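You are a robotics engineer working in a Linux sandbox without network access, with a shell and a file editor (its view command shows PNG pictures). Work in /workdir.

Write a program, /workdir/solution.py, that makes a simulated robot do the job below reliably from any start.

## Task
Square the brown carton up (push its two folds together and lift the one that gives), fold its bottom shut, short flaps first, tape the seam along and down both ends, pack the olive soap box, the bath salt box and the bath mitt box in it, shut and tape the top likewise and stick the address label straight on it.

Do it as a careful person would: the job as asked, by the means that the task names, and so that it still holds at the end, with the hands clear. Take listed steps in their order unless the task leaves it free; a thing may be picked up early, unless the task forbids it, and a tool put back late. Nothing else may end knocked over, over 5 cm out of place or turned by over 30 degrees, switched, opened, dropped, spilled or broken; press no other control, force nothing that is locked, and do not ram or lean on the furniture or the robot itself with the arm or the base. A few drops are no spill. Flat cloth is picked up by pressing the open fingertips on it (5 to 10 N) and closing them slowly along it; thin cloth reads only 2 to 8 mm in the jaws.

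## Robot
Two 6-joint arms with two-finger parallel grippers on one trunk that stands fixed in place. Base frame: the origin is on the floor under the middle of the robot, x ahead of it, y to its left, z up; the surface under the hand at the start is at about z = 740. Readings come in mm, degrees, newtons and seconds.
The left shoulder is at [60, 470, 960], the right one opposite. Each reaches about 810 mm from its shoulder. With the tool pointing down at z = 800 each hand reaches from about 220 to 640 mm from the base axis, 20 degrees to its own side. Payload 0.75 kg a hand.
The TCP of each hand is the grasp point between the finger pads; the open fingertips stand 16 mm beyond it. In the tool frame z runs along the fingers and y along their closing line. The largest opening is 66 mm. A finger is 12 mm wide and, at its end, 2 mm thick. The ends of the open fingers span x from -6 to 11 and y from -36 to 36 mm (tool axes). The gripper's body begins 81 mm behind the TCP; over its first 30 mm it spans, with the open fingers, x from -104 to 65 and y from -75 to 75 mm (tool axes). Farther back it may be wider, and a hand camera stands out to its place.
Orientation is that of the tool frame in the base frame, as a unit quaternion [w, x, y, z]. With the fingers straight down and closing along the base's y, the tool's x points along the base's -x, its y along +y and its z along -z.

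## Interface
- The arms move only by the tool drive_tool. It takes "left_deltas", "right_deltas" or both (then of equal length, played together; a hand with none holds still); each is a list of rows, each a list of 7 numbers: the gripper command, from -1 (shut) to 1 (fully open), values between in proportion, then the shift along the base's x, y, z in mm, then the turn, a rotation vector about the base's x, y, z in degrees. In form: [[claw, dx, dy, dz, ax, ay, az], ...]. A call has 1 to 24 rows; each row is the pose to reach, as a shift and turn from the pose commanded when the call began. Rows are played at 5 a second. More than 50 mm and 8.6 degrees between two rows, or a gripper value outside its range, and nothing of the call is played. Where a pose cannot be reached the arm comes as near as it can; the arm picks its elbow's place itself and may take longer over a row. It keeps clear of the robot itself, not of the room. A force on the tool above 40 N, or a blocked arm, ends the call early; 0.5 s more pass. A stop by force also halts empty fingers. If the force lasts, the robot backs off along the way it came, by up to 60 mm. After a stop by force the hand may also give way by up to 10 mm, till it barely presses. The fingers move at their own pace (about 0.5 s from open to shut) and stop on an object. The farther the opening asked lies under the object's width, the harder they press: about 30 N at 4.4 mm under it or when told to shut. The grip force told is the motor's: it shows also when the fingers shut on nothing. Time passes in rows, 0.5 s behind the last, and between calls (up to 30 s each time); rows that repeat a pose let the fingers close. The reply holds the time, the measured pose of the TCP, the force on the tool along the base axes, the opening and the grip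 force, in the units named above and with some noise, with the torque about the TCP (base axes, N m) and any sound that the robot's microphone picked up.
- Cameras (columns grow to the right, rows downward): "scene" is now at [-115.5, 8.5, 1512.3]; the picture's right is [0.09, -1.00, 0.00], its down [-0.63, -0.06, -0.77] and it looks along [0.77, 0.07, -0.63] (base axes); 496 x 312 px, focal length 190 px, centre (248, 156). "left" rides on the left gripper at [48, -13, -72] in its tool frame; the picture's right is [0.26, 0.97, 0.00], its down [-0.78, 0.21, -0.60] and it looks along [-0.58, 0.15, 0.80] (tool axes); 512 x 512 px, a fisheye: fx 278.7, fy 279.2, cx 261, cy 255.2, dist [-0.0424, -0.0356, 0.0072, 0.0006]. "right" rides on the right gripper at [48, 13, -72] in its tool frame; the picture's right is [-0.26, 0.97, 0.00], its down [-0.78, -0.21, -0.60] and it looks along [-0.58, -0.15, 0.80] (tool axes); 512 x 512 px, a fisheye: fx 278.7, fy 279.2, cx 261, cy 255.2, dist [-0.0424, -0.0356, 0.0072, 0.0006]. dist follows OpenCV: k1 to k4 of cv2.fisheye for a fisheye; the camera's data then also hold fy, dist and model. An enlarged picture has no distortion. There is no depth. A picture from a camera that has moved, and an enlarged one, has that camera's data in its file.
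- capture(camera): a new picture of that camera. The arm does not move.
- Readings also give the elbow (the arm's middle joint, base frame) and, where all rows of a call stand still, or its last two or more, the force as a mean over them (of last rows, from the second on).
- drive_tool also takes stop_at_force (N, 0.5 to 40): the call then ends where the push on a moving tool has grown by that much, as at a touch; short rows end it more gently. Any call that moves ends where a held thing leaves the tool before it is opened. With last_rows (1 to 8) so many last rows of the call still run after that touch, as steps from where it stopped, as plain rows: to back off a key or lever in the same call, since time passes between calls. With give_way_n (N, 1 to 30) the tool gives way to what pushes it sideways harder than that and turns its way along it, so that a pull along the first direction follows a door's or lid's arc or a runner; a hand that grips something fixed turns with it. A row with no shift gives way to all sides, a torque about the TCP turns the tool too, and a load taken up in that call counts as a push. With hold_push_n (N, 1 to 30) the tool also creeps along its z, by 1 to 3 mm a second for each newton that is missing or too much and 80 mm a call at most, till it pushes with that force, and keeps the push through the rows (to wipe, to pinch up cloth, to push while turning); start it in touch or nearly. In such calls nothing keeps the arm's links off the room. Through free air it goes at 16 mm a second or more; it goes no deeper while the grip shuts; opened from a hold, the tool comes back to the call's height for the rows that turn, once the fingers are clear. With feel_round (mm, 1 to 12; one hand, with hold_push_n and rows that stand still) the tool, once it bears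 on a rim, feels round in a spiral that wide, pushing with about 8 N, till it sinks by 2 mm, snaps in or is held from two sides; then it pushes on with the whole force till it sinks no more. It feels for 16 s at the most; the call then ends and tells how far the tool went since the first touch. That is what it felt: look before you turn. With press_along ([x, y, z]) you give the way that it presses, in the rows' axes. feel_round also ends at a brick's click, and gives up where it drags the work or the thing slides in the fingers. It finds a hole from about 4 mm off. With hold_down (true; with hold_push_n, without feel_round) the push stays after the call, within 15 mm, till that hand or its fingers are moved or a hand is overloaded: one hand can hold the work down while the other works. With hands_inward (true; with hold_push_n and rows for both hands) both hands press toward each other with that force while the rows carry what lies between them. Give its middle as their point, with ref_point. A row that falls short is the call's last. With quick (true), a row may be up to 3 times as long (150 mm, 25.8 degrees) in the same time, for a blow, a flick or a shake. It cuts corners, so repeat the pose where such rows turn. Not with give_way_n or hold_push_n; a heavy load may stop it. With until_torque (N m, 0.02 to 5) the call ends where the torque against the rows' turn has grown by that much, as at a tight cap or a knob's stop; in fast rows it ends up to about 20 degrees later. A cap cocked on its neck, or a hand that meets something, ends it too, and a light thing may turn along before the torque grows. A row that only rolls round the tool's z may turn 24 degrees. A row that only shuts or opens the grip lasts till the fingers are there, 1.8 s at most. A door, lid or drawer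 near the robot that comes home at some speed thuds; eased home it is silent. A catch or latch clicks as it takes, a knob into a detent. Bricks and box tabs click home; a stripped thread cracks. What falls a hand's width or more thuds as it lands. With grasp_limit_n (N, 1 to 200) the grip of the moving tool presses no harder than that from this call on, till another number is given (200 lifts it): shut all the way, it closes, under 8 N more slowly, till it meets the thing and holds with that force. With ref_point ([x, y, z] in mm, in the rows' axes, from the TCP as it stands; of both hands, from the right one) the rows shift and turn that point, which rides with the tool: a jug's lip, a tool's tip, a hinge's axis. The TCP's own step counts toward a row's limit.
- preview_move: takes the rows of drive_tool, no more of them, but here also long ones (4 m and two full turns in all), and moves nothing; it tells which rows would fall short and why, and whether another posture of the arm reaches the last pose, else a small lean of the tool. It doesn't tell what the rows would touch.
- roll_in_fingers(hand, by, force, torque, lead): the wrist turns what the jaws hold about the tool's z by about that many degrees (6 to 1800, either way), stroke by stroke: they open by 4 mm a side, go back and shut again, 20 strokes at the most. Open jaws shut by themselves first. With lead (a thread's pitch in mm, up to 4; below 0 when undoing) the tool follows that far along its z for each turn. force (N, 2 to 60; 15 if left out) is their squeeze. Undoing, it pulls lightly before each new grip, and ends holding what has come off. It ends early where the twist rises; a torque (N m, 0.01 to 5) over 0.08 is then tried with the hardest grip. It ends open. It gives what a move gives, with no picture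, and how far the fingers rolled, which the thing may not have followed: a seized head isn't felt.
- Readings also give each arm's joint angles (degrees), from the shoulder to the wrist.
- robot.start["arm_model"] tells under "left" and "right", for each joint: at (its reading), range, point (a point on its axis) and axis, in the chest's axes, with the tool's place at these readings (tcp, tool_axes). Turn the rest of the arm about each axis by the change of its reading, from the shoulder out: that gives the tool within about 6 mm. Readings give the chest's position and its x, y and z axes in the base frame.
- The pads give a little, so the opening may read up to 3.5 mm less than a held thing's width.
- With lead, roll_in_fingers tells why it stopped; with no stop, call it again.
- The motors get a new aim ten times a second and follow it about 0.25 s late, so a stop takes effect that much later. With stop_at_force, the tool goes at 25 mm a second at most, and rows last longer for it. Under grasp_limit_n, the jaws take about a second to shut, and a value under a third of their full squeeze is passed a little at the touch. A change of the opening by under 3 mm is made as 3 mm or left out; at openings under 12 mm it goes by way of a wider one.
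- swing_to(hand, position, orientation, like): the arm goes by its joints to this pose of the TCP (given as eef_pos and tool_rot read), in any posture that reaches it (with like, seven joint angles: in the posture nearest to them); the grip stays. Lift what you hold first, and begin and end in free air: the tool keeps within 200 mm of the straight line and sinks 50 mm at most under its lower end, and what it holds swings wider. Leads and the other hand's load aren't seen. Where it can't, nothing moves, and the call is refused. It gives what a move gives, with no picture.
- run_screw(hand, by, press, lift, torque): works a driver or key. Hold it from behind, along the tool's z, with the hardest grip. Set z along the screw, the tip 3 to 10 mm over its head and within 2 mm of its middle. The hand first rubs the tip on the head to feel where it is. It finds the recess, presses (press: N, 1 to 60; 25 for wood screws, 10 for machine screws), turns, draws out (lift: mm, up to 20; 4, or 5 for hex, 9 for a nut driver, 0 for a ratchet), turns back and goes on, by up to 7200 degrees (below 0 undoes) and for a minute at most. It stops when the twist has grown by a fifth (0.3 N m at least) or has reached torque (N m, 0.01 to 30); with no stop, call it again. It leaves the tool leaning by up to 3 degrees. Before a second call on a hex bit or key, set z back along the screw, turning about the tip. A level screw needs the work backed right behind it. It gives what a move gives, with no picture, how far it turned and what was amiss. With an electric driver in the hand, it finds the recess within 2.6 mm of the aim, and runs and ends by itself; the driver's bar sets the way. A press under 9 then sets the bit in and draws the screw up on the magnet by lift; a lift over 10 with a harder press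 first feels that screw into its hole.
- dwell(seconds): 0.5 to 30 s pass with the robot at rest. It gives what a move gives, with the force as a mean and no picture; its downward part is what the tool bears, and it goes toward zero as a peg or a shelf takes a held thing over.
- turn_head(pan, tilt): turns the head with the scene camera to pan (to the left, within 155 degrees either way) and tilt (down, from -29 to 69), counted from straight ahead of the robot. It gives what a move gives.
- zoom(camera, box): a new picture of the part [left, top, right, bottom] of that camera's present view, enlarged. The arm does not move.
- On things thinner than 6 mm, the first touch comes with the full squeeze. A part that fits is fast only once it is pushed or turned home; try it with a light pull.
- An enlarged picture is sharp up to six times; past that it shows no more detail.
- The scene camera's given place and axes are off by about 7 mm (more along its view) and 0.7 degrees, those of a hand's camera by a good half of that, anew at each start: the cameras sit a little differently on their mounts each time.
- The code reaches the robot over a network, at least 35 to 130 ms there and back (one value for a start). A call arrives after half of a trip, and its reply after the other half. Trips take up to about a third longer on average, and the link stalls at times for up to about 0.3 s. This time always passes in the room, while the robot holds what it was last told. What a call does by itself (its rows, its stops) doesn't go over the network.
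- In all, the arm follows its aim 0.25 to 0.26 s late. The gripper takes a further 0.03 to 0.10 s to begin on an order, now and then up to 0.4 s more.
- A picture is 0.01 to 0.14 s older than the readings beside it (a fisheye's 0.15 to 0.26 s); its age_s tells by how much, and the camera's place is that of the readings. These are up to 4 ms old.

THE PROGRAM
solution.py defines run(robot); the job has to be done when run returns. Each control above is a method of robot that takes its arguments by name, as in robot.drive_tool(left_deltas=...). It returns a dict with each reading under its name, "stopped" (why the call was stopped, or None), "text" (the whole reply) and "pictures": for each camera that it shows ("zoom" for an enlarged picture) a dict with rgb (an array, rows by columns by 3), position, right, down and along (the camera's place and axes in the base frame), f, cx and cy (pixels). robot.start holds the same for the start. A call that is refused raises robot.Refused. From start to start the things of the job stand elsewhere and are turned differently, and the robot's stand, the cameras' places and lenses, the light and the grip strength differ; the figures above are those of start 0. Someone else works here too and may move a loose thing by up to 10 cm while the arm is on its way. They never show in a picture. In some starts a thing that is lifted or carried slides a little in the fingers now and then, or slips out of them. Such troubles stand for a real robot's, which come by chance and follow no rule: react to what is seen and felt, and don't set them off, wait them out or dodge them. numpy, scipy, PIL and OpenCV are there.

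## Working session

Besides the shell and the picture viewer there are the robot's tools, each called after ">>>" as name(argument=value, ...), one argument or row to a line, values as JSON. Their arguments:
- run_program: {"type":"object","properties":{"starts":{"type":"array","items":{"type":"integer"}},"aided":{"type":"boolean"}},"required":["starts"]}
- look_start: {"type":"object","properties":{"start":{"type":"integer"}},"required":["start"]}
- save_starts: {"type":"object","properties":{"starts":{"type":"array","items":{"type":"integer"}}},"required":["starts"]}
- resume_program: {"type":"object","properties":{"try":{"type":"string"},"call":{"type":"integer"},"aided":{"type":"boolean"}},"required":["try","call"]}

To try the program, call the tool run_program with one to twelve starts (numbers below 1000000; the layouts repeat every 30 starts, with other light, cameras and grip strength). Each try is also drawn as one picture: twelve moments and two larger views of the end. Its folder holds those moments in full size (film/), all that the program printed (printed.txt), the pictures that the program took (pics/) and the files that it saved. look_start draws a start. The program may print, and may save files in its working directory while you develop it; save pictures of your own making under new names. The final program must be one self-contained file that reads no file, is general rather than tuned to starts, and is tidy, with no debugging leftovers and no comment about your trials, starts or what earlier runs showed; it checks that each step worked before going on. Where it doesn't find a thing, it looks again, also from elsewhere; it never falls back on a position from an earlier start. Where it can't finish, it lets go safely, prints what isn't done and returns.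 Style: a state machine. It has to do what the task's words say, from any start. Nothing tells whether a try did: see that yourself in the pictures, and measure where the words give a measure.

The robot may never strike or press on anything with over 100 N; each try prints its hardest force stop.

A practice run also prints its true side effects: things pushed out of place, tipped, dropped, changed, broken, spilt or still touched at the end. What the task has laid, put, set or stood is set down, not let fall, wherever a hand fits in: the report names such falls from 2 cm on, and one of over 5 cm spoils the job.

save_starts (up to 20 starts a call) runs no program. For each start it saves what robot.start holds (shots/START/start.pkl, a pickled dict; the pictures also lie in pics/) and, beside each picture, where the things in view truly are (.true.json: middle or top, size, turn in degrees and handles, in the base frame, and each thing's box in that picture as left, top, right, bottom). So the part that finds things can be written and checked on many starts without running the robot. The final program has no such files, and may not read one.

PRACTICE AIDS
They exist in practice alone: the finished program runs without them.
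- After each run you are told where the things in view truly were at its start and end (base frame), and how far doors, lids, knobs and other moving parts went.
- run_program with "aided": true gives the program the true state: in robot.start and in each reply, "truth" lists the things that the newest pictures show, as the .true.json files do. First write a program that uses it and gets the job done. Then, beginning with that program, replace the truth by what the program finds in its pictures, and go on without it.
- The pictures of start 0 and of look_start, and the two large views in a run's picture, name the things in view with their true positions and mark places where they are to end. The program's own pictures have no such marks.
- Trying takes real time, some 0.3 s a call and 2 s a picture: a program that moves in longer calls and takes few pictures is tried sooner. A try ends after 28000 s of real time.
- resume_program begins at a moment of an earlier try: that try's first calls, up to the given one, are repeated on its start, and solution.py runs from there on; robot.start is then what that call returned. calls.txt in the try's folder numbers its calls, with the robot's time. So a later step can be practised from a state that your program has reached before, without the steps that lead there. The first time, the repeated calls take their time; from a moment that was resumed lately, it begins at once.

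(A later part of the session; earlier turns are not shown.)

```bash
cd /workdir && sed -n 520,800p src/c_job.py
```

```text
        routes = {arm: choose(arm, (route(flap, lean, sideways) for lean in (15, 22, 29) for sideways in (0, 10, 20, -10))) for arm, flap in flaps.items()}
        for arm, aims in routes.items():
            self.arrive(arm, aims[0], 50)
        rig.settle(*rig.arms, tolerance=2)
        rig.move({arm: aims[1:4] for arm, aims in routes.items()}, step=5, pause=2)
        note(self, "spread")
        rig.move({arm: aims[4:] for arm, aims in routes.items()}, step=12)
        self.stand_back(self.carton.with_flaps({flap: min(self.carton.flaps[flap], -3.0) for flap in self.long_flaps}))
        return "place_carton"

    def hand_over(self):
        """The open left hand takes both short flaps over, with a finger on each."""
        rig, left, right = self.rig, self.left, self.right
        _, run, _ = self.seam
        near, far = self.flap_toward(run), self.flap_toward(-run)

        def holding(lean):
            top, run, across = self.seam
            rot = rolled(tool_leaning(-run, lean, -4), 180)
            low = top + 36 * across - 5 * run - 19 * EZ
            return [tip_at(low + 23 * run + 70 * EZ, rot, grip=OPEN), tip_at(low + 23 * run + 4 * EZ, rot), tip_at(low, rot)]

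        hold = choose(left, (holding(lean) for lean in (10, 13, 16, 19, 22, 26)))
        aside, = choose(right, (self.short_fold(far, 116, (54, 33), (lean,) * 3, sideways, 90)[-1:]
                                for sideways in (-16, -24, -32, -40, -46) for lean in (45, 51)), beside=(left, hold))
        rig.go(right, replace(aside, load=wrench(-8 * EZ)), swivel=4)
        rig.relax(left)
        note(self, "folded")
        rig.go(left, Aim(left.aim.pos + 55 * EZ + 10 * run), hold[0], step=14)
        before, self.carton = self.carton, self.eye.glimpse(self.carton.with_flaps({near: 68.0}))
        hold = [replace(aim, pos=aim.pos + self.carton.middle - before.middle) for aim in hold]
        rig.go(left, hold[0])
        rig.settle(left, tolerance=2)
        rig.go(left, *hold[1:], step=8)
        note(self, "over")
        rig.relax(right)
        self.withdraw(right, 70, 70)
        note(self, "held")
        self.carton = self.eye.glimpse(self.carton.with_flaps({near: 104.0, far: 96.0}), far)
        if self.carton.flaps[far] < 80:
            raise Trouble("a short flap has sprung back")
        return "fold_near_flap"

    def fold_near_flap(self):
        """The right fingertips press on the flap's edge, which keeps the carton on its feet, and lead it round."""
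        rig, left, right = self.rig, self.left, self.right
        top, run, across = self.seam
        flap = self.flap_toward(-across)
        rest = self.carton.flaps[flap]
        outward = (4, 8, 0, 6)[(self.attempt - 1) % 4]

        def pose(angle, sideways, aside, clear=0.0):
            hinge, _, out, normal = self.carton.with_flaps({flap: angle}).flap_frame(flap)
            rot = rolled(tool_leaning(across, np.interp(angle, (0, 45, 80), (15, 25, 42)), sideways), -90)
            radius, squeeze = np.interp(angle, (45, 80), (FLAP + 1, 46)), np.interp(angle, (45, 70), (5, 0))
            point = hinge + (radius + clear) * out + np.interp(angle, (0, 45, 60), (outward, 4, 7)) * normal - aside * run
            force = -squeeze * out - crease_force(angle - rest, radius) * normal
            return tip_at(point, rot, force * (clear == 0), SHUT)

        fold = choose(right, ([pose(rest, sideways, aside, 16), pose(rest, sideways, aside, 0.1),
                               *(pose(angle, sideways, aside) for angle in np.linspace(rest, 89, 10))]
                              for aside in (55, 65, 75, 85) for sideways in (20, 28, 12, 36)), beside=(left, [left.aim]))
        self.arrive(right, fold[0], 60)
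        rig.settle(right)
        rig.go(right, *fold[1:3], step=5, pause=1)
        print("  edge", right.lag)
        if right.lag[2] > 5.5:
            rig.go(right, replace(fold[0], pos=np.append(right.pos[:2], fold[0].pos[2] + 10)), Aim(fold[0].pos + 40 * EZ), step=12)
            self.carton = self.eye.glimpse(self.carton)
            return "fold_near_flap"
        rig.go(right, *fold[3:7], step=5)
        print("  half", right.lag)
        if right.lag[2] < -10:
            rig.go(right, *fold[5:1:-1], fold[0], step=8)
            raise Trouble("the long flap is caught on a short one")
        rig.go(right, *fold[7:], step=5, pause=1)
        rig.press(right, -15 * EZ)
        print("  near", right.tip[2] - top[2])
        if abs(right.tip[2] - top[2] - 3) > 10:
            raise Trouble("the long flap has not come down")
        self.carton = self.carton.with_flaps({flap: 88.0, **dict.fromkeys(self.short_flaps, 90.0)})
        if not is_parked(left):
            self.withdraw(left, 80, 50)
            self.park(left)
        self.carton = self.eye.glimpse(self.carton, self.flap_toward(across))
        return "fold_far_flap"

    def fold_far_flap(self):
        """The right hand holds the carton by the shut flap while the left one pushes the last flap over."""
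        rig, left, right = self.rig, self.left, self.right
        _, run, across = self.seam
        flap = self.flap_toward(across)
        rest = self.carton.flaps[flap]

        def pose(angle, sideways, shift):
            rot = rolled(tool_leaning(-across, np.interp(angle, (-50, 30), (78, 45)), sideways), -90)
            return self.on_flap(flap, angle, np.interp(angle, (0, 60), (60, 52)), rot, shift=shift * run)

        fold = choose(left, ([pose(angle, sideways, shift) for angle in (rest - 18, *np.linspace(rest, 89, 12))]
                                      for shift in (-15, 10, 35) for sideways in (15, 25, 35)), beside=(right, [right.aim]))
        self.arrive(left, replace(fold[0], pos=fold[0].pos - 45 * fold[0].rot[:, 2]), 90)
        rig.go(left, fold[0])
        braced = [Aim(load=right.aim.load - wrench(0.5 * (aim.load[:3] @ across) * across)) for aim in fold]
        rig.move({left: fold[1:], right: braced[1:]}, step=6, pause=2)
        for force in (11, 15, 19):
            rig.go(left, tip_at(fold[-1].pos + TIP * fold[-1].rot[:, 2], fold[-1].rot, -force * EZ), pause=2)
            if left.lag[2] > -5:
                break
        note(self, "shut")
        rig.wait(8)
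        rig.relax(left, right)
        rig.move({arm: Aim(arm.aim.pos + 25 * EZ - 70 * arm.aim.rot[:, 2]) for arm in rig.arms}, step=14)
        self.stand_back(self.carton.with_flaps(dict.fromkeys(self.long_flaps, 50.0)), *self.long_flaps)
        if min(self.carton.flaps[flap] for flap in self.long_flaps) < LEAST_FOLD:
            raise Trouble("a long flap is not folded")
        self.tick(f"fold the {END_NAMES[self.end]} shut")
        return "take_gun"

    # ------------------------------------------------------------ taping

    def take_gun(self):
        rig, right = self.rig, self.right
        self.gun = gun = self.eye.gun()
        self.roller_trim = np.zeros(3)
        grasp = tip_at(gun.origin + gun.axes @ GUN_GRASP, gun.axes @ tool(0, GUN_TILT, 180), grip=jaws(50))
        self.arrive(right, replace(grasp, pos=grasp.pos - 55 * grasp.rot[:, 2]), 70)
        rig.settle(right, tolerance=1.5)
        seen = self.eye.gun()
        if norm(seen.origin - gun.origin) > 12:
            raise Trouble("the tape gun is not where it was")
        rig.go(right, grasp, step=10)
        rig.grip(right, SHUT)
        if not 16 < right.width < 26:
            raise Trouble("the tape gun's handle is not between the fingers")
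        self.held = "gun", [right]
        gun.hand_pos, gun.hand_rot = gun.axes.T @ (right.pos - gun.origin), gun.axes.T @ right.rot
        rig.go(right, *(gun.tipped(angle) for angle in np.linspace(5, 65, 7)), step=14, swivel=5)
        rig.go(right, gun.tipped(65, 25), self.gun_lifted(), step=20)
        rig.go(right, self.gun_ready())
        self.check_gun()
        return "hold_flaps"

    def check_gun(self):
        note_gun(self)
        pivot = self.eye.gun_pivot(self.gun, self.right)
        print("  pivot", pivot)
        if abs(pivot) > 5:
            self.gun = self.gun.pivoted(pivot)
            raise Trouble("the tape gun has turned in the jaws")

    def gun_lifted(self):
        aim = self.gun.tipped(65, 110)
        homeward = unit((self.right.shoulder - aim.pos) * (1, 1, 0))
        return choose(self.right, ([replace(aim, pos=aim.pos + inward * homeward)] for inward in (0, 15, 30, 45)), easy=64)[0]

    def hold_flaps(self):
        """The left hand presses both long flaps flat, with a finger on each."""
        rig, left = self.rig, self.left
        top, run, across = self.seam
        spot = top + 45 * run + 2 * across
        above, flat = choose(left, ([tip_at(spot + 75 * EZ, rot, grip=OPEN), tip_at(spot + 2 * EZ, rot, -12 * EZ)]
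                                             for lean in (30, 24, 36) for roll in (0, 180)
                                             for rot in [rolled(tool_leaning(-run, lean, closing=across), roll)]))
        self.arrive(left, above, 50)
        rig.settle(left, tolerance=2)
        self.confirm_carton()
        rig.go(left, flat, step=9, pause=2)
        self.carton = self.eye.glimpse(self.carton.with_flaps(dict.fromkeys(self.long_flaps, 90.0)))
        return "tape_first_end"

    def roller_at(self, along, height, lean, onward=0.0, down=0.0):
        """Aim with the roller's axle along the seam from its first end and above it, pushing onward and down."""
        top, run, across = self.seam
        point = top + (along - SEAM / 2) * run + height * EZ - ROLLER_DRIFT * across
        return self.gun.hanging(point + self.roller_trim, run, lean, onward * run - down * EZ)

    @property
    def roller_lag(self):
        (aimed, aimed_axes), (origin, axes) = (self.gun.pose(hand.pos, hand.rot) for hand in (self.right.aim, self.right))
        return aimed - origin + (aimed_axes - axes) @ ROLLER

    def gun_ready(self):
        return self.roller_at(-60, 25, 5)

    def stick_on_wall(self, along, heights, lean, push):
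        """Roll a short way on an end wall, harder each time, till tape is heard to come off; returns that push."""
        rig, right, at = self.rig, self.right, self.roller_at
        for harder in np.sign(push) * vec(0, 2, 4):
            rips = rig.rips
            rig.go(right, at(along, heights[0], lean), at(along, heights[0], lean, push + harder), step=5, pause=2)
            rig.go(right, at(along, heights[1], lean, push + harder), step=3)
            if rig.rips > rips:
                return push + harder
            rig.go(right, *(at(along - 18 * np.sign(push), height, lean) for height in heights[::-1]), step=10)
        raise Trouble("the tape does not stick")

    def tape_first_end(self):
        """Press the tape on the end wall, roll it up the wall and lead it over the edge."""
        rig, right, at = self.rig, self.right, self.roller_at
        wall, above = -ROLLER_RADIUS, ROLLER_RADIUS + 13
        rig.go(right, at(wall - 30, -TAPE_END, 3), step=12)
        rig.settle(right, tolerance=2)
        push = self.stick_on_wall(wall, (-TAPE_END, -24), 3, 6)
        rig.go(right, at(wall, -3, 3, push), step=3)
        rig.go(right, at(wall, 7, 3, 2), at(wall + 2, above, 0), at(13, above, -3), step=5, pause=1)
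        for _ in range(2):
            miss = self.roller_lag - self.roller_trim
            print("  miss", miss)
            if norm(miss) < 4:
                break
            self.roller_trim = np.clip(self.roller_trim + miss, -15, 15)
            rig.go(right, at(13, above, -3), pause=1)
        rig.go(right, at(13, ROLLER_RADIUS, -3), at(13, ROLLER_RADIUS, -3, 0, TAPE_PRESS), step=4.5, pause=2)
        sunk = self.roller_lag[2] - self.roller_trim[2]
        print("  sunk", sunk)
        if sunk > 12:
            rig.go(right, at(wall - 30, 0, 0), step=10)
            raise Trouble("the roller has not come onto the flaps")
        self.roller_trim[2] = np.clip(-sunk, -8, 8)
        rig.go(right, at(85, ROLLER_RADIUS, -8, 1, TAPE_PRESS), step=4.5)
        note_gun(self)
        return "tape_seam"

    def tape_seam(self):
        """The left hand makes way and the roller runs on. Under both loads the upturned carton would sway on its flaps."""
        rig, left, right, at = self.rig, self.left, self.right, self.roller_at
        top, run, across = self.seam
        rig.relax(left)
        rig.shift(left, 20 * EZ - 50 * left.aim.rot[:, 2], step=10)
        spot = top + 48 * across - 5 * run
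        above, flat = choose(left, ([tip_at(spot + 25 * EZ, rot, grip=OPEN), tip_at(spot + 3 * EZ, rot, -12 * EZ)]
                                    for lean in (60, 55, 50) for sideways in (0, 10, 20)
                                    for rot in [rolled(tool_leaning(-across, lean, sideways), 90)]))
        rig.go(left, Aim(left.aim.pos + 60 * across + 20 * run), replace(above, pos=above.pos + 40 * across), above)
        rig.settle(left, tolerance=2)
        rig.go(right, at(SEAM - 40, ROLLER_RADIUS, -8, 1, TAPE_PRESS), step=4, pause=1)
        self.roller_trim += run * np.clip((self.roller_lag - self.roller_trim) @ run, -12, 12)
        rig.go(right, at(SEAM - 10, ROLLER_RADIUS, -8, 1, TAPE_PRESS), step=4, pause=1)
        note_gun(self)
        rig.go(left, replace(flat, load=NO_LOAD), step=6)
        rig.move({left: flat, right: at(SEAM - 10, ROLLER_RADIUS + 2, -8)}, pause=2)
        self.roller_trim = np.zeros(3)
        self.carton = self.eye.glimpse(self.carton)
        return "tape_last_end"

    def tape_last_end(self):
        """Lead the tape over the edge and roll it down the end wall."""
        rig, right, at = self.rig, self.right, self.roller_at
        wall = SEAM + ROLLER_RADIUS + 6
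        lean = max((67, 64, 61, 58), key=lambda lean: min(right.least_bend([at(wall + 18, -5, lean), at(wall + 18, -24, lean), at(wall, -52, lean, -7)]), 58))
        rig.go(right, at(wall, ROLLER_RADIUS + 2, -5), at(wall + 14, 8, 30), at(wall + 18, -5, lean), step=10, swivel=4)
        rig.go(right, at(wall + 18, -22, lean), step=4)
        push = self.stick_on_wall(wall, (-22, -40), lean, -7)
        rig.go(right, at(wall, -54, lean, push), step=2.5, pause=1)
        note_gun(self)
        return "cut_tape"

    def cut_tape(self):
        rig, right, at = self.rig, self.right, self.roller_at
        wall = SEAM + ROLLER_RADIUS
        rig.go(right, at(wall + 28, -TAPE_END - 5, 54), at(wall + 45, -TAPE_END, 30), at(wall + 50, 60, 0), step=10)
        rig.go(right, at(SEAM - 60, 60, -20), self.gun_ready(), step=20)
        return "return_gun"

    def lay_gun_down(self):
        rig, right, gun = self.rig, self.right, self.gun
        rig.go(right, self.gun_lifted(), step=20)
        rig.go(right, gun.tipped(65, 25), gun.tipped(65), step=10)
        rig.go(right, *(gun.tipped(angle) for angle in np.linspace(60, 0, 7)), step=12, swivel=5)
        rig.relax(right)
        rig.grip(right, jaws(50))
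        self.held = None
        rig.shift(right, -60 * right.aim.rot[:, 2], step=14)
        rig.shift(right, 60 * EZ)

    def return_gun(self):
        self.rig.relax(self.left)
        self.rig.shift(self.left, 40 * EZ - 50 * self.left.aim.rot[:, 2], step=14)
        self.lay_gun_down()
        self.stand_back(self.carton, *self.long_flaps)
```

```bash
cd /workdir && sed -n 800,1060p src/c_job.py
```

```text
        self.stand_back(self.carton, *self.long_flaps)
        if min(self.carton.flaps[flap] for flap in self.long_flaps) < 75:
            raise Trouble("the tape does not hold the flaps")
        return "check_tape"

    def check_tape(self):
        """The seam and the near end are judged by sight; the far end, which is hidden, was judged by ear."""
        top, run, across = self.seam
        task = f"tape the {END_NAMES[self.end]}"
        path = [top + along * run for along in range(-90, 91, 15)] + [top + SEAM / 2 * run - down * EZ for down in (12, 22, 32)]
        if not self.eye.is_taped(top, np.array(path), across):
            if self.attempt < 3:
                return "take_gun"
            self.doubtful.append(task)
        self.tick(task)
        self.review = "review_turn" if self.end == BOTTOM else "take_label"
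        return "turn_over" if self.end == BOTTOM else "take_label"

    # ------------------------------------------------------------ packing

    def turn_over(self):
        """Both hands squeeze the long walls near the open end, lift the carton and roll it over between them."""
        rig, carton = self.rig, self.carton
        _, run, across = self.seam
        start, high = carton.middle - SQUEEZE_OFFSET * EZ, TABLE + 170

        def route(inward, spot, swing, roll):
            def pose(share, height, clear=0.0, force=SQUEEZE, dip=8):
                toward = turn(EZ, share * swing) @ inward
                rot = rolled(tool_along(cos(dip) * toward - sin(dip) * EZ, np.cross(EZ, toward)), (share - 0.5) * roll * (inward @ across))
                centre = np.append((start + share * (spot - start))[:2], height)
                return tip_at(centre - toward * (WIDTH / 2 + CARD + clear), rot, force * toward, SHUT)

            up, down, low, steep = start[2], TABLE + HEIGHT / 2 + SQUEEZE_OFFSET + 8, 13, 26
            return [pose(0, up + 90, 28, 0, steep), pose(0, up, 18, 0, steep), pose(0, up, 0, 0, low), pose(0, up, dip=low),
                    pose(0, up + 20, dip=low), *(pose(share, high) for share in np.linspace(0, 1, 16)),
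                    pose(1, down + 14, dip=low), pose(1, down, dip=low), pose(1, down, 0, 0, low),
                    pose(1, down + 5, 20, 0, steep), pose(1, down + 110, 28, 0, steep)]

        def plans():
            for least_room in (18, 10, 2):
                for (spot, direction), roll in itertools.product(self.lane.turning_places(), (180, -180)):
                    swing = wrap(direction - bearing(run), 180)
                    routes = {self.left: route(-across, spot, swing, roll), self.right: route(across, spot, swing, roll)}
                    if min(self.lane.room(aims[-4:-1]) for aims in routes.values()) > least_room:
                        signs = {arm: next((sign for sign in (1, -1) if arm.least_bend(aims, sign) > LEAST_BEND), 0)
                                 for arm, aims in routes.items()}
                        if all(signs.values()):
                            yield spot, swing, routes, signs
            raise Trouble("the carton cannot be turned over where it stands")

        spot, swing, routes, signs = next(plans())
        print("  turn to", spot, swing + bearing(run), [round(self.lane.room(aims[1:4])) for aims in routes.values()], [round(self.lane.room(aims[-4:-1])) for aims in routes.values()])
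        for arm, aims in routes.items():
            rig.swing(arm, aims[0], signs[arm])
        self.confirm_carton()

        def part(first, last, **options):
            rig.move({arm: aims[first:last] for arm, aims in routes.items()}, **options)

        part(1, 2, step=16)
        rig.settle(*rig.arms, tolerance=2)
        part(2, 4, step=5, pause=1)
        self.held = "carton", rig.arms
        for first, last, step, swivel in ((4, 6, 10, 3), (6, 13, 14, 6), (13, -4, 14, 6)):
            part(first, last, step=step, swivel=swivel)
            note(self, "turning")
            print("  span", norm(self.left.tip - self.right.tip))
            if norm(self.left.tip - self.right.tip) < WIDTH - 12:
                self.held = None
                raise Trouble("the carton is not between the hands")
        part(-4, -2, step=4, pause=1)
        self.held = None
        part(-2, None, step=14)
        self.end = TOP
        self.stand_back(carton.standing(spot, bearing(run) + swing, bottom_up=False))
        return "place_carton"

    def over_slot(self, z, aside, pitch, bank):
        """Aim with the next box above its place in the carton, or aside from that toward the near flap."""
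        _, run, across = self.seam
        point = self.carton.middle - self.boxes_left[0].slot * run - aside * across
        return tip_at(np.append(point[:2], z), pitched(-across, pitch, bank, -run), BOX_WEIGHT * EZ)

    def over_rim(self):
        """Aims with the next box beside the carton and above it, at a height that clears the flaps."""
        top, _, across = self.seam
        z = top[2] + FLAP + self.boxes_left[0].size[2] + 5
        high, = choose(self.left, ([self.over_slot(z, 16 - pitch / 2, pitch, bank)] for pitch, bank in CARRY_TILTS))
        return replace(high, pos=high.pos + 150 * across), high

    def take_box(self):
        """Take the next box by its top, so that the hand need not go down between the flaps."""
        rig, left = self.rig, self.left
        box = self.eye.box(self.boxes_left[0])
        length, thickness, _ = box.kind.size
        outward = unit((box.top - left.shoulder) * (1, 1, 0))
        along = heading(box.yaw) * np.sign(heading(box.yaw) @ outward)
        spot = box.top - GRIP_DEPTH * EZ + (length - 55) / 3 * along
        above, grasp = choose(left, ([tip_at(spot + 45 * EZ, rot, grip=OPEN), tip_at(spot, rot)]
                                     for pitch, bank in PICK_TILTS for rot in [pitched(along, pitch, bank, outward)]))
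        beside, _ = self.over_rim()
        self.arrive(left, above, 60)
        if norm(self.eye.box(box.kind).top - box.top) > 9:
            raise Trouble(f"the {box.kind.name} is not where it was")
        rig.go(left, grasp, step=10)
        rig.settle(left, tolerance=2)
        rig.grip(left, SHUT, grasp_limit_n=BOX_SQUEEZE)
        if not thickness - 5 < left.width < thickness + 4:
            rig.grip(left, OPEN)
            raise Trouble(f"the {box.kind.name} is not between the fingers")
        free, lifted = (tip_at(spot + offset, grasp.rot, BOX_WEIGHT * EZ) for offset in (20 * EZ, 85 * EZ - 25 * outward))
        midway = (lifted.pos + beside.pos) / 2 + 25 * EZ
        midway = Aim(midway, tool(bearing(midway - left.shoulder), 20))
        self.held, self.way_back = ("box", [left]), [free, grasp]
        rig.go(left, free, step=8)
        rig.go(left, lifted, step=22)
        self.way_back = [midway, lifted, free, grasp]
        rig.go(left, midway, beside, step=22)
        return "set_box_in"

    def set_box_in(self):
        rig, left, kind = self.rig, self.left, self.boxes_left[0]
        _, thickness, height = kind.size
        self.carton = self.eye.glimpse(self.carton)
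        self.confirm_carton()
        beside, high = self.over_rim()
        low, = choose(left, ([self.over_slot(self.seam[0][2] + 5, 20, pitch, bank)] for pitch, bank in kind.tilts), easy=50)
        floor = TABLE + 2 * CARD + height - GRIP_DEPTH
        rig.go(left, high, step=22)
        rig.settle(left, tolerance=3)
        self.way_back = [beside, *self.way_back[-4:]]
        rig.go(left, low, step=10, swivel=3)
        rig.settle(left, tolerance=2)
        while left.aim.pos[2] + TIP > floor - 5 and left.lag[2] > -6:
            rig.shift(left, -7 * EZ, step=3.5)
        note_box(self, kind)
        print("  set down", left.tip[2] - floor, left.width)
        if left.tip[2] > floor + 28 or left.width < thickness - 8:
            raise Trouble(f"the {kind.name} has not come to stand in the carton")
        rig.relax(left)
        rig.grip(left, jaws(thickness + 12), grasp_limit_n=200)
        self.held = None
        rig.go(left, *(replace(aim, load=NO_LOAD) for aim in (low, high, beside)), step=16, swivel=4)
        note_box(self, kind)
        self.tick(f"pack the {kind.name}")
        self.stand_back(self.carton)
        return "place_carton"

    # ------------------------------------------------------------ labelling

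    def label_place(self):
        """Where the label belongs: on the near flap, along the seam."""
        top, run, across = self.seam
        return Label(top - (WIDTH / 4 + 1) * across + np.clip(top[0] - 380, -28, 28) * run, -run)

    def take_label(self):
        """Pinch the end that stands out from the feeder and draw the label off."""
        rig, right = self.rig, self.right
        label, place = self.eye.label(), self.label_place()

        def taking(grasp):
            pinch, back = label.pinched(grasp), -label.along
            return [Aim(pinch.pos + 28 * back + 6 * EZ, pinch.rot, jaws(22), NO_LOAD), Aim(pinch.pos),
                    Aim(pinch.pos + 30 * back + 10 * EZ), Aim(pinch.pos + 72 * back + 45 * EZ), Aim(pinch.pos + 62 * back + 110 * EZ)]

        def laying(grasp):
            laid = place.pinched(grasp)
            return [replace(laid, pos=laid.pos + 90 * EZ), laid, Aim(laid.pos - 25 * place.along + 8 * EZ)]

        def easiest(route, aside, roll):
            options = [((pitch, aside, roll), sign) for pitch in LABEL_PITCHES for sign in (1, -1)]
            return max(((min(right.least_bend(route(grasp), sign), EASY_BEND), grasp, sign) for grasp, sign in options), key=lambda o: o[0])

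        (bend, grasp, sign), (bend_laid, self.label_grasp, self.label_sign) = max(
            ((easiest(taking, aside, roll), easiest(laying, aside, roll)) for aside in LABEL_ASIDES for roll in (90, -90)),
            key=lambda plan: min(plan[0][0], plan[1][0]))
        if min(bend, bend_laid) < LEAST_BEND:
            raise Trouble("the label is out of reach")
        before, pinch, *off, high = taking(grasp)
        rig.swing(right, replace(before, pos=before.pos + 70 * EZ), sign)
        rig.go(right, before)
        rig.settle(right, tolerance=1.5)
        if norm(self.eye.label().middle - label.middle) > 8:
            raise Trouble("the label is not where it was")
        rig.go(right, pinch, step=8)
        rig.settle(right, tolerance=1.5)
        rig.grip(right, SHUT)
        note_label(self)
        rig.go(right, *off, step=6)
        rig.go(right, high, step=16)
        note_label(self)
        if not self.eye.holds_label(right, label.along):
            raise Trouble("the label has not come with the fingers")
        self.review = "lay_label"
        return "lay_label"

    def lay_label(self):
        rig, right = self.rig, self.right
        self.carton = self.eye.carton(self.carton)
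        place = self.label_place()
        laid = place.pinched(self.label_grasp)
        rig.swing(right, replace(laid, pos=laid.pos + 90 * EZ), self.label_sign)
        rig.settle(right, tolerance=1.5)
        self.confirm_carton()
        self.held, self.review = ("label", [right]), "smooth_label"
        rig.go(right, Aim(laid.pos + 45 * EZ + 8 * place.along), step=8)
        rig.go(right, Aim(laid.pos + 25 * EZ + 3 * place.along), Aim(laid.pos + 6 * EZ), step=4)
        note_label(self)
        return "press_label"

    def press_label(self):
        """The left hand pins the far end while the right one lets go."""
        rig, left, right = self.rig, self.left, self.right
        top, run, across = self.seam
        place = self.label_place()
        spot = place.middle + 22 * place.along + 8 * across
        above, on = choose(left, ([tip_at(spot + 40 * EZ, rot, grip=jaws(24)), tip_at(spot + 2 * EZ, rot, -6 * EZ)]
                                  for lean in (45, 35, 52, 58, 64) for sideways in (0, -7, -13, 7, -19)
                                  for rot in [tool_leaning(-across, lean, sideways, closing=run)]), beside=(right, [right.aim]))
        self.arrive(left, above, 50)
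        rig.go(left, on, step=6, pause=1)
        note_label(self)
        rig.grip(right, jaws(10))
        self.held = None
        rig.shift(right, -25 * place.along + 3 * EZ, step=3)
        note_label(self)
        rig.shift(right, 70 * EZ)
        rig.go(left, replace(above, load=NO_LOAD))
        self.stand_back(self.carton)
        return "smooth_label"

    def smooth_label(self):
        """Dab the label down where it has come to lie."""
        rig, right = self.rig, self.right
        place = self.eye.stuck_label(self.label_place())
        spots = [place.middle + along * place.along for along in (-36, -12, 12, 36)]
        closing = np.cross(EZ, place.along)
        dabs = choose(right, ([tip_at(spot + height * EZ, rot, -force * EZ, jaws(30)) for spot in spots for height, force in ((14, 0), (1, 7), (14, 0))]
                              for tilt, roll in ((0, 0), (0, 180), (6, 0)) for rot in [rolled(tool_leaning(closing, tilt), roll)]))
        self.arrive(right, dabs[0], 60)
        rig.go(right, *dabs, step=7)
        self.withdraw(right, 50, 30)
        self.stand_back(self.carton)
        note_label(self)
        return "check_label"

    def check_label(self):
        place = self.label_place()
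        askew = wrap(bearing(self.eye.stuck_label(place).along) - bearing(place.along), 180)
        print("  askew", askew)
        if abs(askew) < 8:
            self.tick("stick the label on")
        return "give_up" if self.doubtful + self.to_do else None


def run(robot):
    job = Job(robot)
    while job.state:
        job.step()
```

```bash
cd /workdir && cat src/a_base.py
```

```text
"""Squares a flat carton, tapes its bottom, packs three boxes, tapes its top and labels it.

Millimetres, degrees and newtons throughout, in the robot's base frame.
"""
import itertools
import math
import re
from collections import Counter
from contextlib import suppress
from dataclasses import dataclass, field, replace
from functools import cached_property

import cv2
import numpy as np
from scipy.optimize import least_squares
from scipy.spatial.transform import Rotation

# ---------------------------------------------------------------- geometry

EX, EY, EZ = np.eye(3)
LEFT, RIGHT = "left", "right"


class Trouble(Exception):
    """A step cannot be done as things stand."""


def vec(*values):
    return np.array(values, float)


def norm(v):
    return float(np.linalg.norm(v))


def unit(v):
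    return np.asarray(v, float) / norm(v)


def sin(angle):
    return math.sin(math.radians(angle))


def cos(angle):
    return math.cos(math.radians(angle))


def heading(angle):
    return vec(cos(angle), sin(angle), 0)


def bearing(v):
    return math.degrees(math.atan2(v[1], v[0]))


def wrap(angle, period=360.0):
    return (angle + period / 2) % period - period / 2


def turn_by(rotvec):
    return Rotation.from_rotvec(rotvec, degrees=True).as_matrix()


def turn(axis, angle):
    return turn_by(unit(axis) * angle)


def turn_between(start, end):
    return Rotation.from_matrix(end @ start.T).as_rotvec(degrees=True)


def tool(azimuth, tilt, roll=0.0):
    """Fingers down, their tips swung out by tilt toward azimuth, rolled about themselves."""
    return turn(EZ, azimuth) @ turn(EY, 180 - tilt) @ turn(EZ, roll)


def tool_along(fingers, closing):
    z = unit(fingers)
    y = unit(closing - z * (z @ closing))
    return np.column_stack([np.cross(y, z), y, z])


def tool_leaning(direction, lean, sideways=0.0, closing=None):
    """Fingers down, their tips swung by lean along direction and by sideways to the left of it."""
    left = np.cross(EZ, direction)
    fingers = (sin(lean) * direction - cos(lean) * EZ) * cos(sideways) + sin(sideways) * left
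    return tool_along(fingers, direction * cos(lean) + EZ * sin(lean) if closing is None else closing)


def rolled(rot, angle):
    return rot @ turn(EZ, angle)


def wrench(force, lever=(0, 0, 0)):
    return np.concatenate([force, np.cross(lever, force)])


# ---------------------------------------------------------------- arms

TABLE = 740.0
TIP = 16.0
OPENING = 66.0
SHUT, OPEN = -1.0, 1.0
UPPER_ARM, FOREARM, ELBOW_OFFSET = 305.9, 300.0, 11.31
PAD_MIDDLE = vec(3.3, 0, 0)
HAND = vec(0, 0, 199.7) + PAD_MIDDLE
JOINT_LOW, JOINT_HIGH = vec(-175, -102, 14, -172, -103, -172), vec(175, 69, 176, 172, 124, 172)
JOINT_STIFFNESS = vec(55, 265, 227, 25, 110, 10) * math.radians(1) * 1000
JOINT_STEP = vec(7, 7, 10, 14, 10, 16)
EASY_BEND, LEAST_BEND = 54.0, 36.0
MAX_ROWS = 24
NO_LOAD = np.zeros(6)
TRUNK_EDGE_X, TRUNK_EDGE_Z = 167.0, 825.0
HAND_BALLS = np.array([(0, 40, -72, 55), (0, -40, -72, 55), (-91, 0, -108, 39), (0, 0, -152, 58), (0, 0, -195, 44)])
HAND_CORNERS = np.array([(x, side * y, z) for x, y in ((-104, 22), (-28, 66), (28, 66), (65, 26)) for side in (-1, 1) for z in (-81, -100, -120)])


def hand_balls(aim):
    return aim.pos + (HAND_BALLS[:, :3] - PAD_MIDDLE) @ aim.rot.T


def trunk_gap(aim):
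    beyond = np.maximum(hand_balls(aim)[:, [0, 2]] - (TRUNK_EDGE_X, TRUNK_EDGE_Z), 0)
    return np.min(np.hypot(*beyond.T) - HAND_BALLS[:, 3])


def hand_gap(one, other):
    distances = np.linalg.norm(hand_balls(one)[:, None] - hand_balls(other), axis=2)
    return np.min(distances - HAND_BALLS[:, 3:] - HAND_BALLS[:, 3])


def jaws(width):
    return float(np.clip(2 * width / OPENING - 1, SHUT, OPEN))


@dataclass
class Aim:
    """A waypoint: TCP pose, grip and the wrench that the hand exerts. None keeps the last value."""
    pos: np.ndarray = None
    rot: np.ndarray = None
    grip: float = None
    load: np.ndarray = None

    def after(self, last):
        pairs = zip(vars(self).values(), vars(last).values())
        return Aim(*(old if new is None else new for new, old in pairs))

    def toward(self, other, share):
        return Aim(self.pos + share * (other.pos - self.pos),
                   turn_by(share * turn_between(self.rot, other.rot)) @ self.rot,
                   other.grip, self.load + share * (other.load - self.load))


def filled_in(aims, last):
    """The aims, with more between those that lie far apart."""
    for i, aim in enumerate(aims):
        aim = aim.after(last)
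        count = math.ceil(max(norm(aim.pos - last.pos) / 50, norm(turn_between(last.rot, aim.rot)) / 15)) if i else 1
        yield from (last.toward(aim, j / count) for j in range(1, count))
        yield (last := aim)


def tip_at(point, rot, force=(0, 0, 0), grip=None):
    """Aim that puts the fingertips at point, where they exert force."""
    lever = TIP * rot[:, 2]
    return Aim(point - lever, rot, grip, wrench(np.asarray(force, float), lever))


class Arm:
    """Kinematics of one arm, and the commands that make up for its sag, friction and softness.

    Poses and joint angles are the true ones, which lie by offset off those that the robot reads.
    """

    def __init__(self, side):
        self.side = side
        self.sign = 1 if side == RIGHT else -1
        self.shoulder = vec(60, -470 * self.sign, 960)
        self.pos = self.rot = self.joints = self.width = self.reading = None
        self.aim = self.planned = self.commanded = self.sent = None
        self.offset, self.drag, self.trim = np.zeros((3, 6))
        self.trunk_due = 6.0

    def read(self, reply):
        w, x, y, z = reply[self.side + "_tool_rot"]
        self.reading = (np.array(reply[self.side + "_eef_pos"], float), Rotation.from_quat([x, y, z, w]).as_matrix(),
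                        np.delete(np.array(reply[self.side + "_joint angles"], float), 2))
        self.width = reply[self.side + "_width"]
        self.pos, self.rot, self.joints = self.true_state(self.reading, self.offset)

    def true_state(self, reading, offset):
        pos, rot, q = reading
        (read_pos, read_rot), (true_pos, true_rot) = self.chain(q)[:2], self.chain(q + offset)[:2]
        return pos + rot @ PAD_MIDDLE + true_pos - read_pos, true_rot @ read_rot.T @ rot, q + offset

    def as_read(self, q):
        return Aim(*self.chain(q - self.offset)[:2])

    def as_sent(self, q):
        read = self.as_read(q)
        return read.pos - read.rot @ PAD_MIDDLE, read.rot

    def read_short(self, point):
        """How much nearer to the trunk the robot believes the hand to be than it is, at point."""
        return max(-self.offset[0] * math.radians(1) * abs(point[1] - self.shoulder[1]), 0)

    def adopt_reading(self, grip):
        self.aim = Aim(self.pos, self.rot, grip, NO_LOAD)
        self.planned = self.commanded = self.joints
        self.sent = self.reading[:2]

    def set_offset(self, offset):
        change, self.offset = offset - self.offset, offset
        self.planned, self.commanded = self.planned + change, self.commanded + change
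        self.aim = Aim(*self.chain(self.planned)[:2]).after(self.aim)
        self.pos, self.rot, self.joints = self.true_state(self.reading, offset)

    @property
    def tip(self):
        return self.pos + TIP * self.rot[:, 2]

    @property
    def lag(self):
        return self.aim.pos - self.pos

    def chain(self, q):
        """TCP position and rotation, and each joint's axis and a point on it."""
        base = turn(EZ, self.sign * q[0])
        out, across = base[:, 0], base[:, 1]
        rise, pitch = 90 - ELBOW_OFFSET - q[1], 90 - q[1] - q[2]
        elbow = self.shoulder + UPPER_ARM * (out * cos(rise) + EZ * sin(rise))
        forearm = base @ turn(EY, -pitch) @ turn(EX, self.sign * q[3])
        wrist = elbow + FOREARM * forearm[:, 0]
        rot = forearm @ turn(EY, q[4] + 90) @ turn(EZ, self.sign * q[5])
        axes = np.array([self.sign * EZ, across, across, self.sign * forearm[:, 0], forearm[:, 1],
                         self.sign * rot[:, 2]])
        points = np.array([self.shoulder, self.shoulder, elbow, wrist, wrist, wrist])
        return wrist + rot @ HAND, rot, axes, points

    def solve(self, pos, rot, near=None, flex_sign=1):
        """Joint angles for a pose, or None; the wrist is bent as it is in near, or else by flex_sign."""
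        reach = pos - rot @ HAND - self.shoulder
        span = norm(reach)
        if not 60 < span < UPPER_ARM + FOREARM - 1:
            return None
        lift = math.acos((UPPER_ARM ** 2 + span ** 2 - FOREARM ** 2) / (2 * UPPER_ARM * span))
        bend = math.acos((UPPER_ARM ** 2 + FOREARM ** 2 - span ** 2) / (2 * UPPER_ARM * FOREARM))
        rise = math.degrees(math.asin(reach[2] / span) + lift)
        pitch = rise - 180 + math.degrees(bend)
        local = (turn(EZ, bearing(reach)) @ turn(EY, -pitch)).T @ rot
        options = []
        for side in (flex_sign, -flex_sign):
            flex = side * math.degrees(math.acos(np.clip(local[0, 2], -1, 1)))
            twist = math.degrees(math.atan2(side * local[1, 2], -side * local[2, 2]))
            roll = bearing(((turn(EX, twist) @ turn(EY, flex + 90)).T @ local)[:, 0])
            options.append(vec(self.sign * bearing(reach), 90 - ELBOW_OFFSET - rise,
                               rise + ELBOW_OFFSET - pitch, self.sign * twist, flex, self.sign * roll))
        q = options[0] if near is None else min(options, key=lambda o: abs(wrap(o[3] - near[3])))
        return q if np.all((JOINT_LOW < q - self.offset) & (q - self.offset < JOINT_HIGH)) else None

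    def least_bend(self, aims, flex_sign=1, beside=None):
        """How far the elbow stays bent along aims; 0 if they cannot be followed, or not beside (other arm, its aims).

        The robot keeps its hands off itself by its readings, so there has to be room by these as well as in truth.
        """
        others = [(aim, beside[0].as_read(beside[0].solve(aim.pos, aim.rot))) for aim in beside[1]] if beside else []
        near, least = None, 180.0
        for aim in filled_in(aims, self.aim):
            q = self.solve(aim.pos, aim.rot, near, flex_sign)
            if q is None or (near is not None and np.abs(q - near).max() > 60):
                return 0.0
            read, angles = self.as_read(q), q - self.offset
            if min(abs(q[4]), abs(angles[4])) < 7 or max(abs(angles[[3, 5]])) > 167:
                return 0.0
            if min(trunk_gap(aim) + 4, trunk_gap(self.as_read(q + self.yielding(q, aim.load)))) < self.trunk_due or any(
                    min(hand_gap(aim, other) + 8, hand_gap(read, other_read)) < 4 for other, other_read in others):
                return 0.0
            near, least = q, min(least, q[2])
        return least

    def halfway(self, aim, q):
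        """A high pose on the way to aim, with the wrist turned half the way to q, and its joint angles; or None."""
        middle = (self.joints + q) / 2
        pos, rot = self.chain(middle)[:2]
        height = max(self.pos[2], aim.pos[2], pos[2]) + 30
        for spot in ((self.pos + aim.pos) / 2 + 30 * EX, pos):
            via = replace(aim, pos=np.append(spot[:2], height), rot=rot)
            if (joints := self.solve(via.pos, rot, middle)) is not None:
                return via, joints

    def yielding(self, q, load):
        """How far the joints give under a load."""
        pos, _, axes, points = self.chain(q)
        return (np.cross(axes, pos - points) @ load[:3] + axes @ load[3:]) / JOINT_STIFFNESS

    def sag_and_friction(self, q):
        _, rot, axes, _ = self.chain(q)
        z, x = axes @ np.cross(EZ, rot[:, 2]), axes @ np.cross(EZ, rot[:, 0])
        upper, fore = sin(q[1] + ELBOW_OFFSET), sin(q[1] + q[2])
        sag = vec(0, 0.948 * upper + 0.78 * fore + 0.132 * z[2] - 0.168, 0.228 * fore + 0.138 * z[2] + 0.168,
                  0.468 * z[3] - 0.048 * x[3] - 0.03, 0.14 * z[4] - 0.077 * x[4] - 0.017, -0.17 * x[5] - 0.02)
        friction = vec(0.13, 0.216 + 0.519 * abs(sag[1]), 0.42, 0.15 + 0.19 * abs(sag[3]), 0.23, 0.14)
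        return sag, 0.9 * friction

    def advance(self, aim, q=None):
        """Take aim as the next one, and return the joint angles to command for it."""
        q = self.solve(aim.pos, aim.rot, self.planned) if q is None else q
        if q is None:
            raise Trouble(f"the {self.side} arm cannot reach {np.round(aim.pos)}")
        loaded = q + self.yielding(q, aim.load)
        travel = loaded - self.planned - self.yielding(self.planned, self.aim.load)
        self.drag = np.clip(self.drag + travel / 0.08, -1, 1)
        self.aim, self.planned = aim, q
        sag, friction = self.sag_and_friction(q)
        return loaded - sag + friction * self.drag + self.trim

    def is_one_row(self, start, end):
        start, end = self.as_read(start), self.as_read(end)
        return norm(end.pos - start.pos) < 45 and norm(turn_between(start.rot, end.rot)) < 7.8

    def deltas(self, rows):
        """Rows of joint angles and grip, in the form that drive_tool takes."""
        (pos, rot), poses = self.sent, [self.as_sent(row[:6]) for row in rows]
        self.commanded, self.sent = rows[-1][:6], poses[-1]
        return [[float(row[6]), *(p - pos).tolist(), *turn_between(rot, r).tolist()] for row, (p, r) in zip(rows, poses)]

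    def correct(self):
        """Learn from where the joints have come to rest."""
        q = self.solve(self.pos, self.rot, self.planned)
        error = self.planned - (self.joints if q is None else q)
        for j in np.flatnonzero(np.abs(error) > 0.05):
            if error[j] * self.drag[j] > 0 and abs(self.drag[j]) > 0.5:
                self.trim[j] += np.clip(error[j], -1.5, 1.5)
            else:
                self.drag[j] = 0.8 * np.sign(error[j])


def sample(track, time):
    index = min(max(math.ceil(time - 1e-9), 1), len(track) - 1)
    share = np.clip(index - time, 0, 1)
    return np.append(track[index, :6] + share * (track[index - 1, :6] - track[index, :6]), track[index, 6])


def eased(tracks, start, end, care):
    """Times along the arms' tracks for one call. A straight elbow that starts abruptly reads as a blow."""
    times = [start, start]
    while times[-1] < end and len(times) < MAX_ROWS + 2:
        rate = 1 / care
        for arm, track in tracks.items():
            before, here, ahead = (sample(track, t)[:6] for t in (times[-2], times[-1], times[-1] + 1))
            step = np.abs(ahead - here) + 1e-9
            speed = max((here[2] - before[2]) * np.sign(ahead[2] - here[2]), 0)
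            top_speed = np.interp(here[2], (45, 60, 75, 100), (1.2, 2.4, 4.5, 10)) / care
            rate = min(rate, min(speed + top_speed / 2, top_speed) / step[2], np.min(JOINT_STEP / step))
        while not all(arm.is_one_row(*(sample(track, t)[:6] for t in (times[-1], times[-1] + rate))) for arm, track in tracks.items()):
            rate *= 0.7
        times.append(min(times[-1] + rate, end))
    return times[2:]


class Rig:
    """Both arms of the robot."""

    def __init__(self, robot):
        self.robot = robot
        self.left, self.right = Arm(LEFT), Arm(RIGHT)
        self.rips = 0
        self.read(robot.start)
        for arm in self.arms:
            arm.adopt_reading(jaws(arm.width))

    @property
    def arms(self):
        return self.left, self.right

    def read(self, reply):
        for arm in self.arms:
            arm.read(reply)
        self.rips += len(re.findall(r"\brip\b", reply["text"]))
        return reply

    def wait(self, seconds):
        parts = math.ceil(seconds / 30)
        for _ in range(parts):
            self.read(self.robot.dwell(seconds=seconds / parts))

    def swing(self, arm, aim, flex_sign=1):
        """Through free air, by the joints."""
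        aim = replace(aim.after(arm.aim), grip=arm.aim.grip)
        q = arm.solve(aim.pos, aim.rot, flex_sign=flex_sign)
        if q is None:
            raise Trouble(f"the {arm.side} arm cannot reach {np.round(aim.pos)}")
        self.swing_joints(arm, aim, q)

    def swing_joints(self, arm, aim, q, splits=2):
        """A swing for which the robot finds no way is made in two halves."""
        arm.trim = np.zeros(6)
        arm.commanded = arm.advance(aim, q)
        arm.sent = pos, rot = arm.as_sent(arm.commanded)
        x, y, z, w = Rotation.from_matrix(rot).as_quat().tolist()
        try:
            stopped = self.read(self.robot.swing_to(hand=arm.side, position=pos.tolist(), orientation=[w, x, y, z],
                                                    like=np.insert(q - arm.offset, 2, 0).tolist()))["stopped"]
        except self.robot.Refused as refusal:
            stopped, halfway = str(refusal), arm.halfway(aim, q)
            if splits and halfway:
                self.swing_joints(arm, *halfway, splits - 1)
                return self.swing_joints(arm, aim, q, splits - 1)
        if stopped:
            self.give_up(stopped)

    def move(self, routes, step=28.0, swivel=6.0, pause=0, **options):
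        """Drive the arms along their waypoints together, in rows of at most step and swivel."""
        routes = {arm: route if isinstance(route, list) else [route] for arm, route in routes.items()}
        rows = {arm: [] for arm in routes}
        for i in range(max(map(len, routes.values()))):
            legs = {arm: (arm.aim, route[min(i, len(route) - 1)].after(arm.aim)) for arm, route in routes.items()}
            count = max(max(norm(b.pos - a.pos) / step, norm(turn_between(a.rot, b.rot)) / swivel,
                            norm(b.load[:3] - a.load[:3]) / 4, 1) for a, b in legs.values())
            count = math.ceil(count - 1e-6)
            for arm, (a, b) in legs.items():
                for j in range(count):
                    rows[arm].append(np.append(arm.advance(a.toward(b, (j + 1) / count)), b.grip))
        self.play({arm: poses + poses[-1:] * pause for arm, poses in rows.items()}, options)

    def play(self, rows, options, care=1):
        """Send rows of joint angles and grip. After a stop by force, go on more gently, twice at most."""
        tracks = {arm: np.array([np.append(arm.commanded, track[0][6]), *track]) for arm, track in rows.items()}
        end, now = len(next(iter(rows.values()))), 0.0
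        while now < end:
            times = eased(tracks, now, end, care)
            deltas = {arm.side + "_deltas": arm.deltas([sample(track, t) for t in times]) for arm, track in tracks.items()}
            reply = self.read(self.robot.drive_tool(**deltas, **options))
            forced = re.search(r"row (\d+).*the force on the tool passed", reply["stopped"] or "")
            if forced and care < 4:
                return self.play(self.remainder(tracks, max(int(times[int(forced[1]) - 1]) - 2, 0)), options, 2 * care)
            for arm in tracks:
                arm.trunk_due += 3 * bool(re.search(arm.side + " hand out of reach.*body", reply["text"]))
            if reply["stopped"] or "out of reach" in reply["text"]:
                self.give_up(reply["stopped"] or "out of reach")
            now = times[-1]

    def remainder(self, tracks, first):
        """Rows that lead both arms from where they were stopped back onto their tracks."""
        count, rows = len(next(iter(tracks.values()))) - first, {}
        for arm in self.arms:
            rest = tracks[arm][first:] if arm in tracks else np.tile(np.append(arm.commanded, arm.aim.grip), (count, 1))
            rows[arm] = [*np.linspace(np.append(arm.joints, rest[0, 6]), rest[0], 4)[1:-1], *rest]
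            arm.commanded, arm.sent = arm.joints, arm.reading[:2]
        return rows

    def give_up(self, reason):
        for arm in self.arms:
            arm.adopt_reading(arm.aim.grip)
        raise Trouble(f"a move was stopped ({reason})")

    def go(self, arm, *route, **options):
        self.move({arm: list(route)}, **options)

    def shift(self, arm, offset, **options):
        self.go(arm, Aim(arm.aim.pos + offset), **options)

    def grip(self, arm, grip, **options):
        self.go(arm, Aim(grip=grip), pause=4, **options)

    def settle(self, *arms, tolerance=1.0):
        for _ in range(4):
            astray = [arm for arm in arms if norm(arm.lag) > tolerance]
            if not astray:
                return
            if any(norm(arm.lag) > 14 for arm in astray):
                self.give_up("something is in the way")
            for arm in astray:
                arm.correct()
            self.move({arm: Aim() for arm in astray})

    def lower(self, arms, most, step=3.0):
        """Sink till the hands, or what they hold, are borne; tells whether it came to that."""
        for _ in range(math.ceil(most / step)):
            before = [arm.pos[2] for arm in arms]
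            self.move({arm: Aim(arm.aim.pos - step * EZ) for arm in arms}, pause=1)
            if any(z - arm.pos[2] < 0.35 * step and arm.lag[2] < -3.5 for z, arm in zip(before, arms)):
                return True
        return False

    def press(self, arm, force):
        """Push with the fingertips from where they are."""
        self.go(arm, tip_at(arm.pos + TIP * arm.aim.rot[:, 2], arm.aim.rot, force))

    def relax(self, *arms):
        self.move({arm: Aim(load=NO_LOAD) for arm in arms})
```

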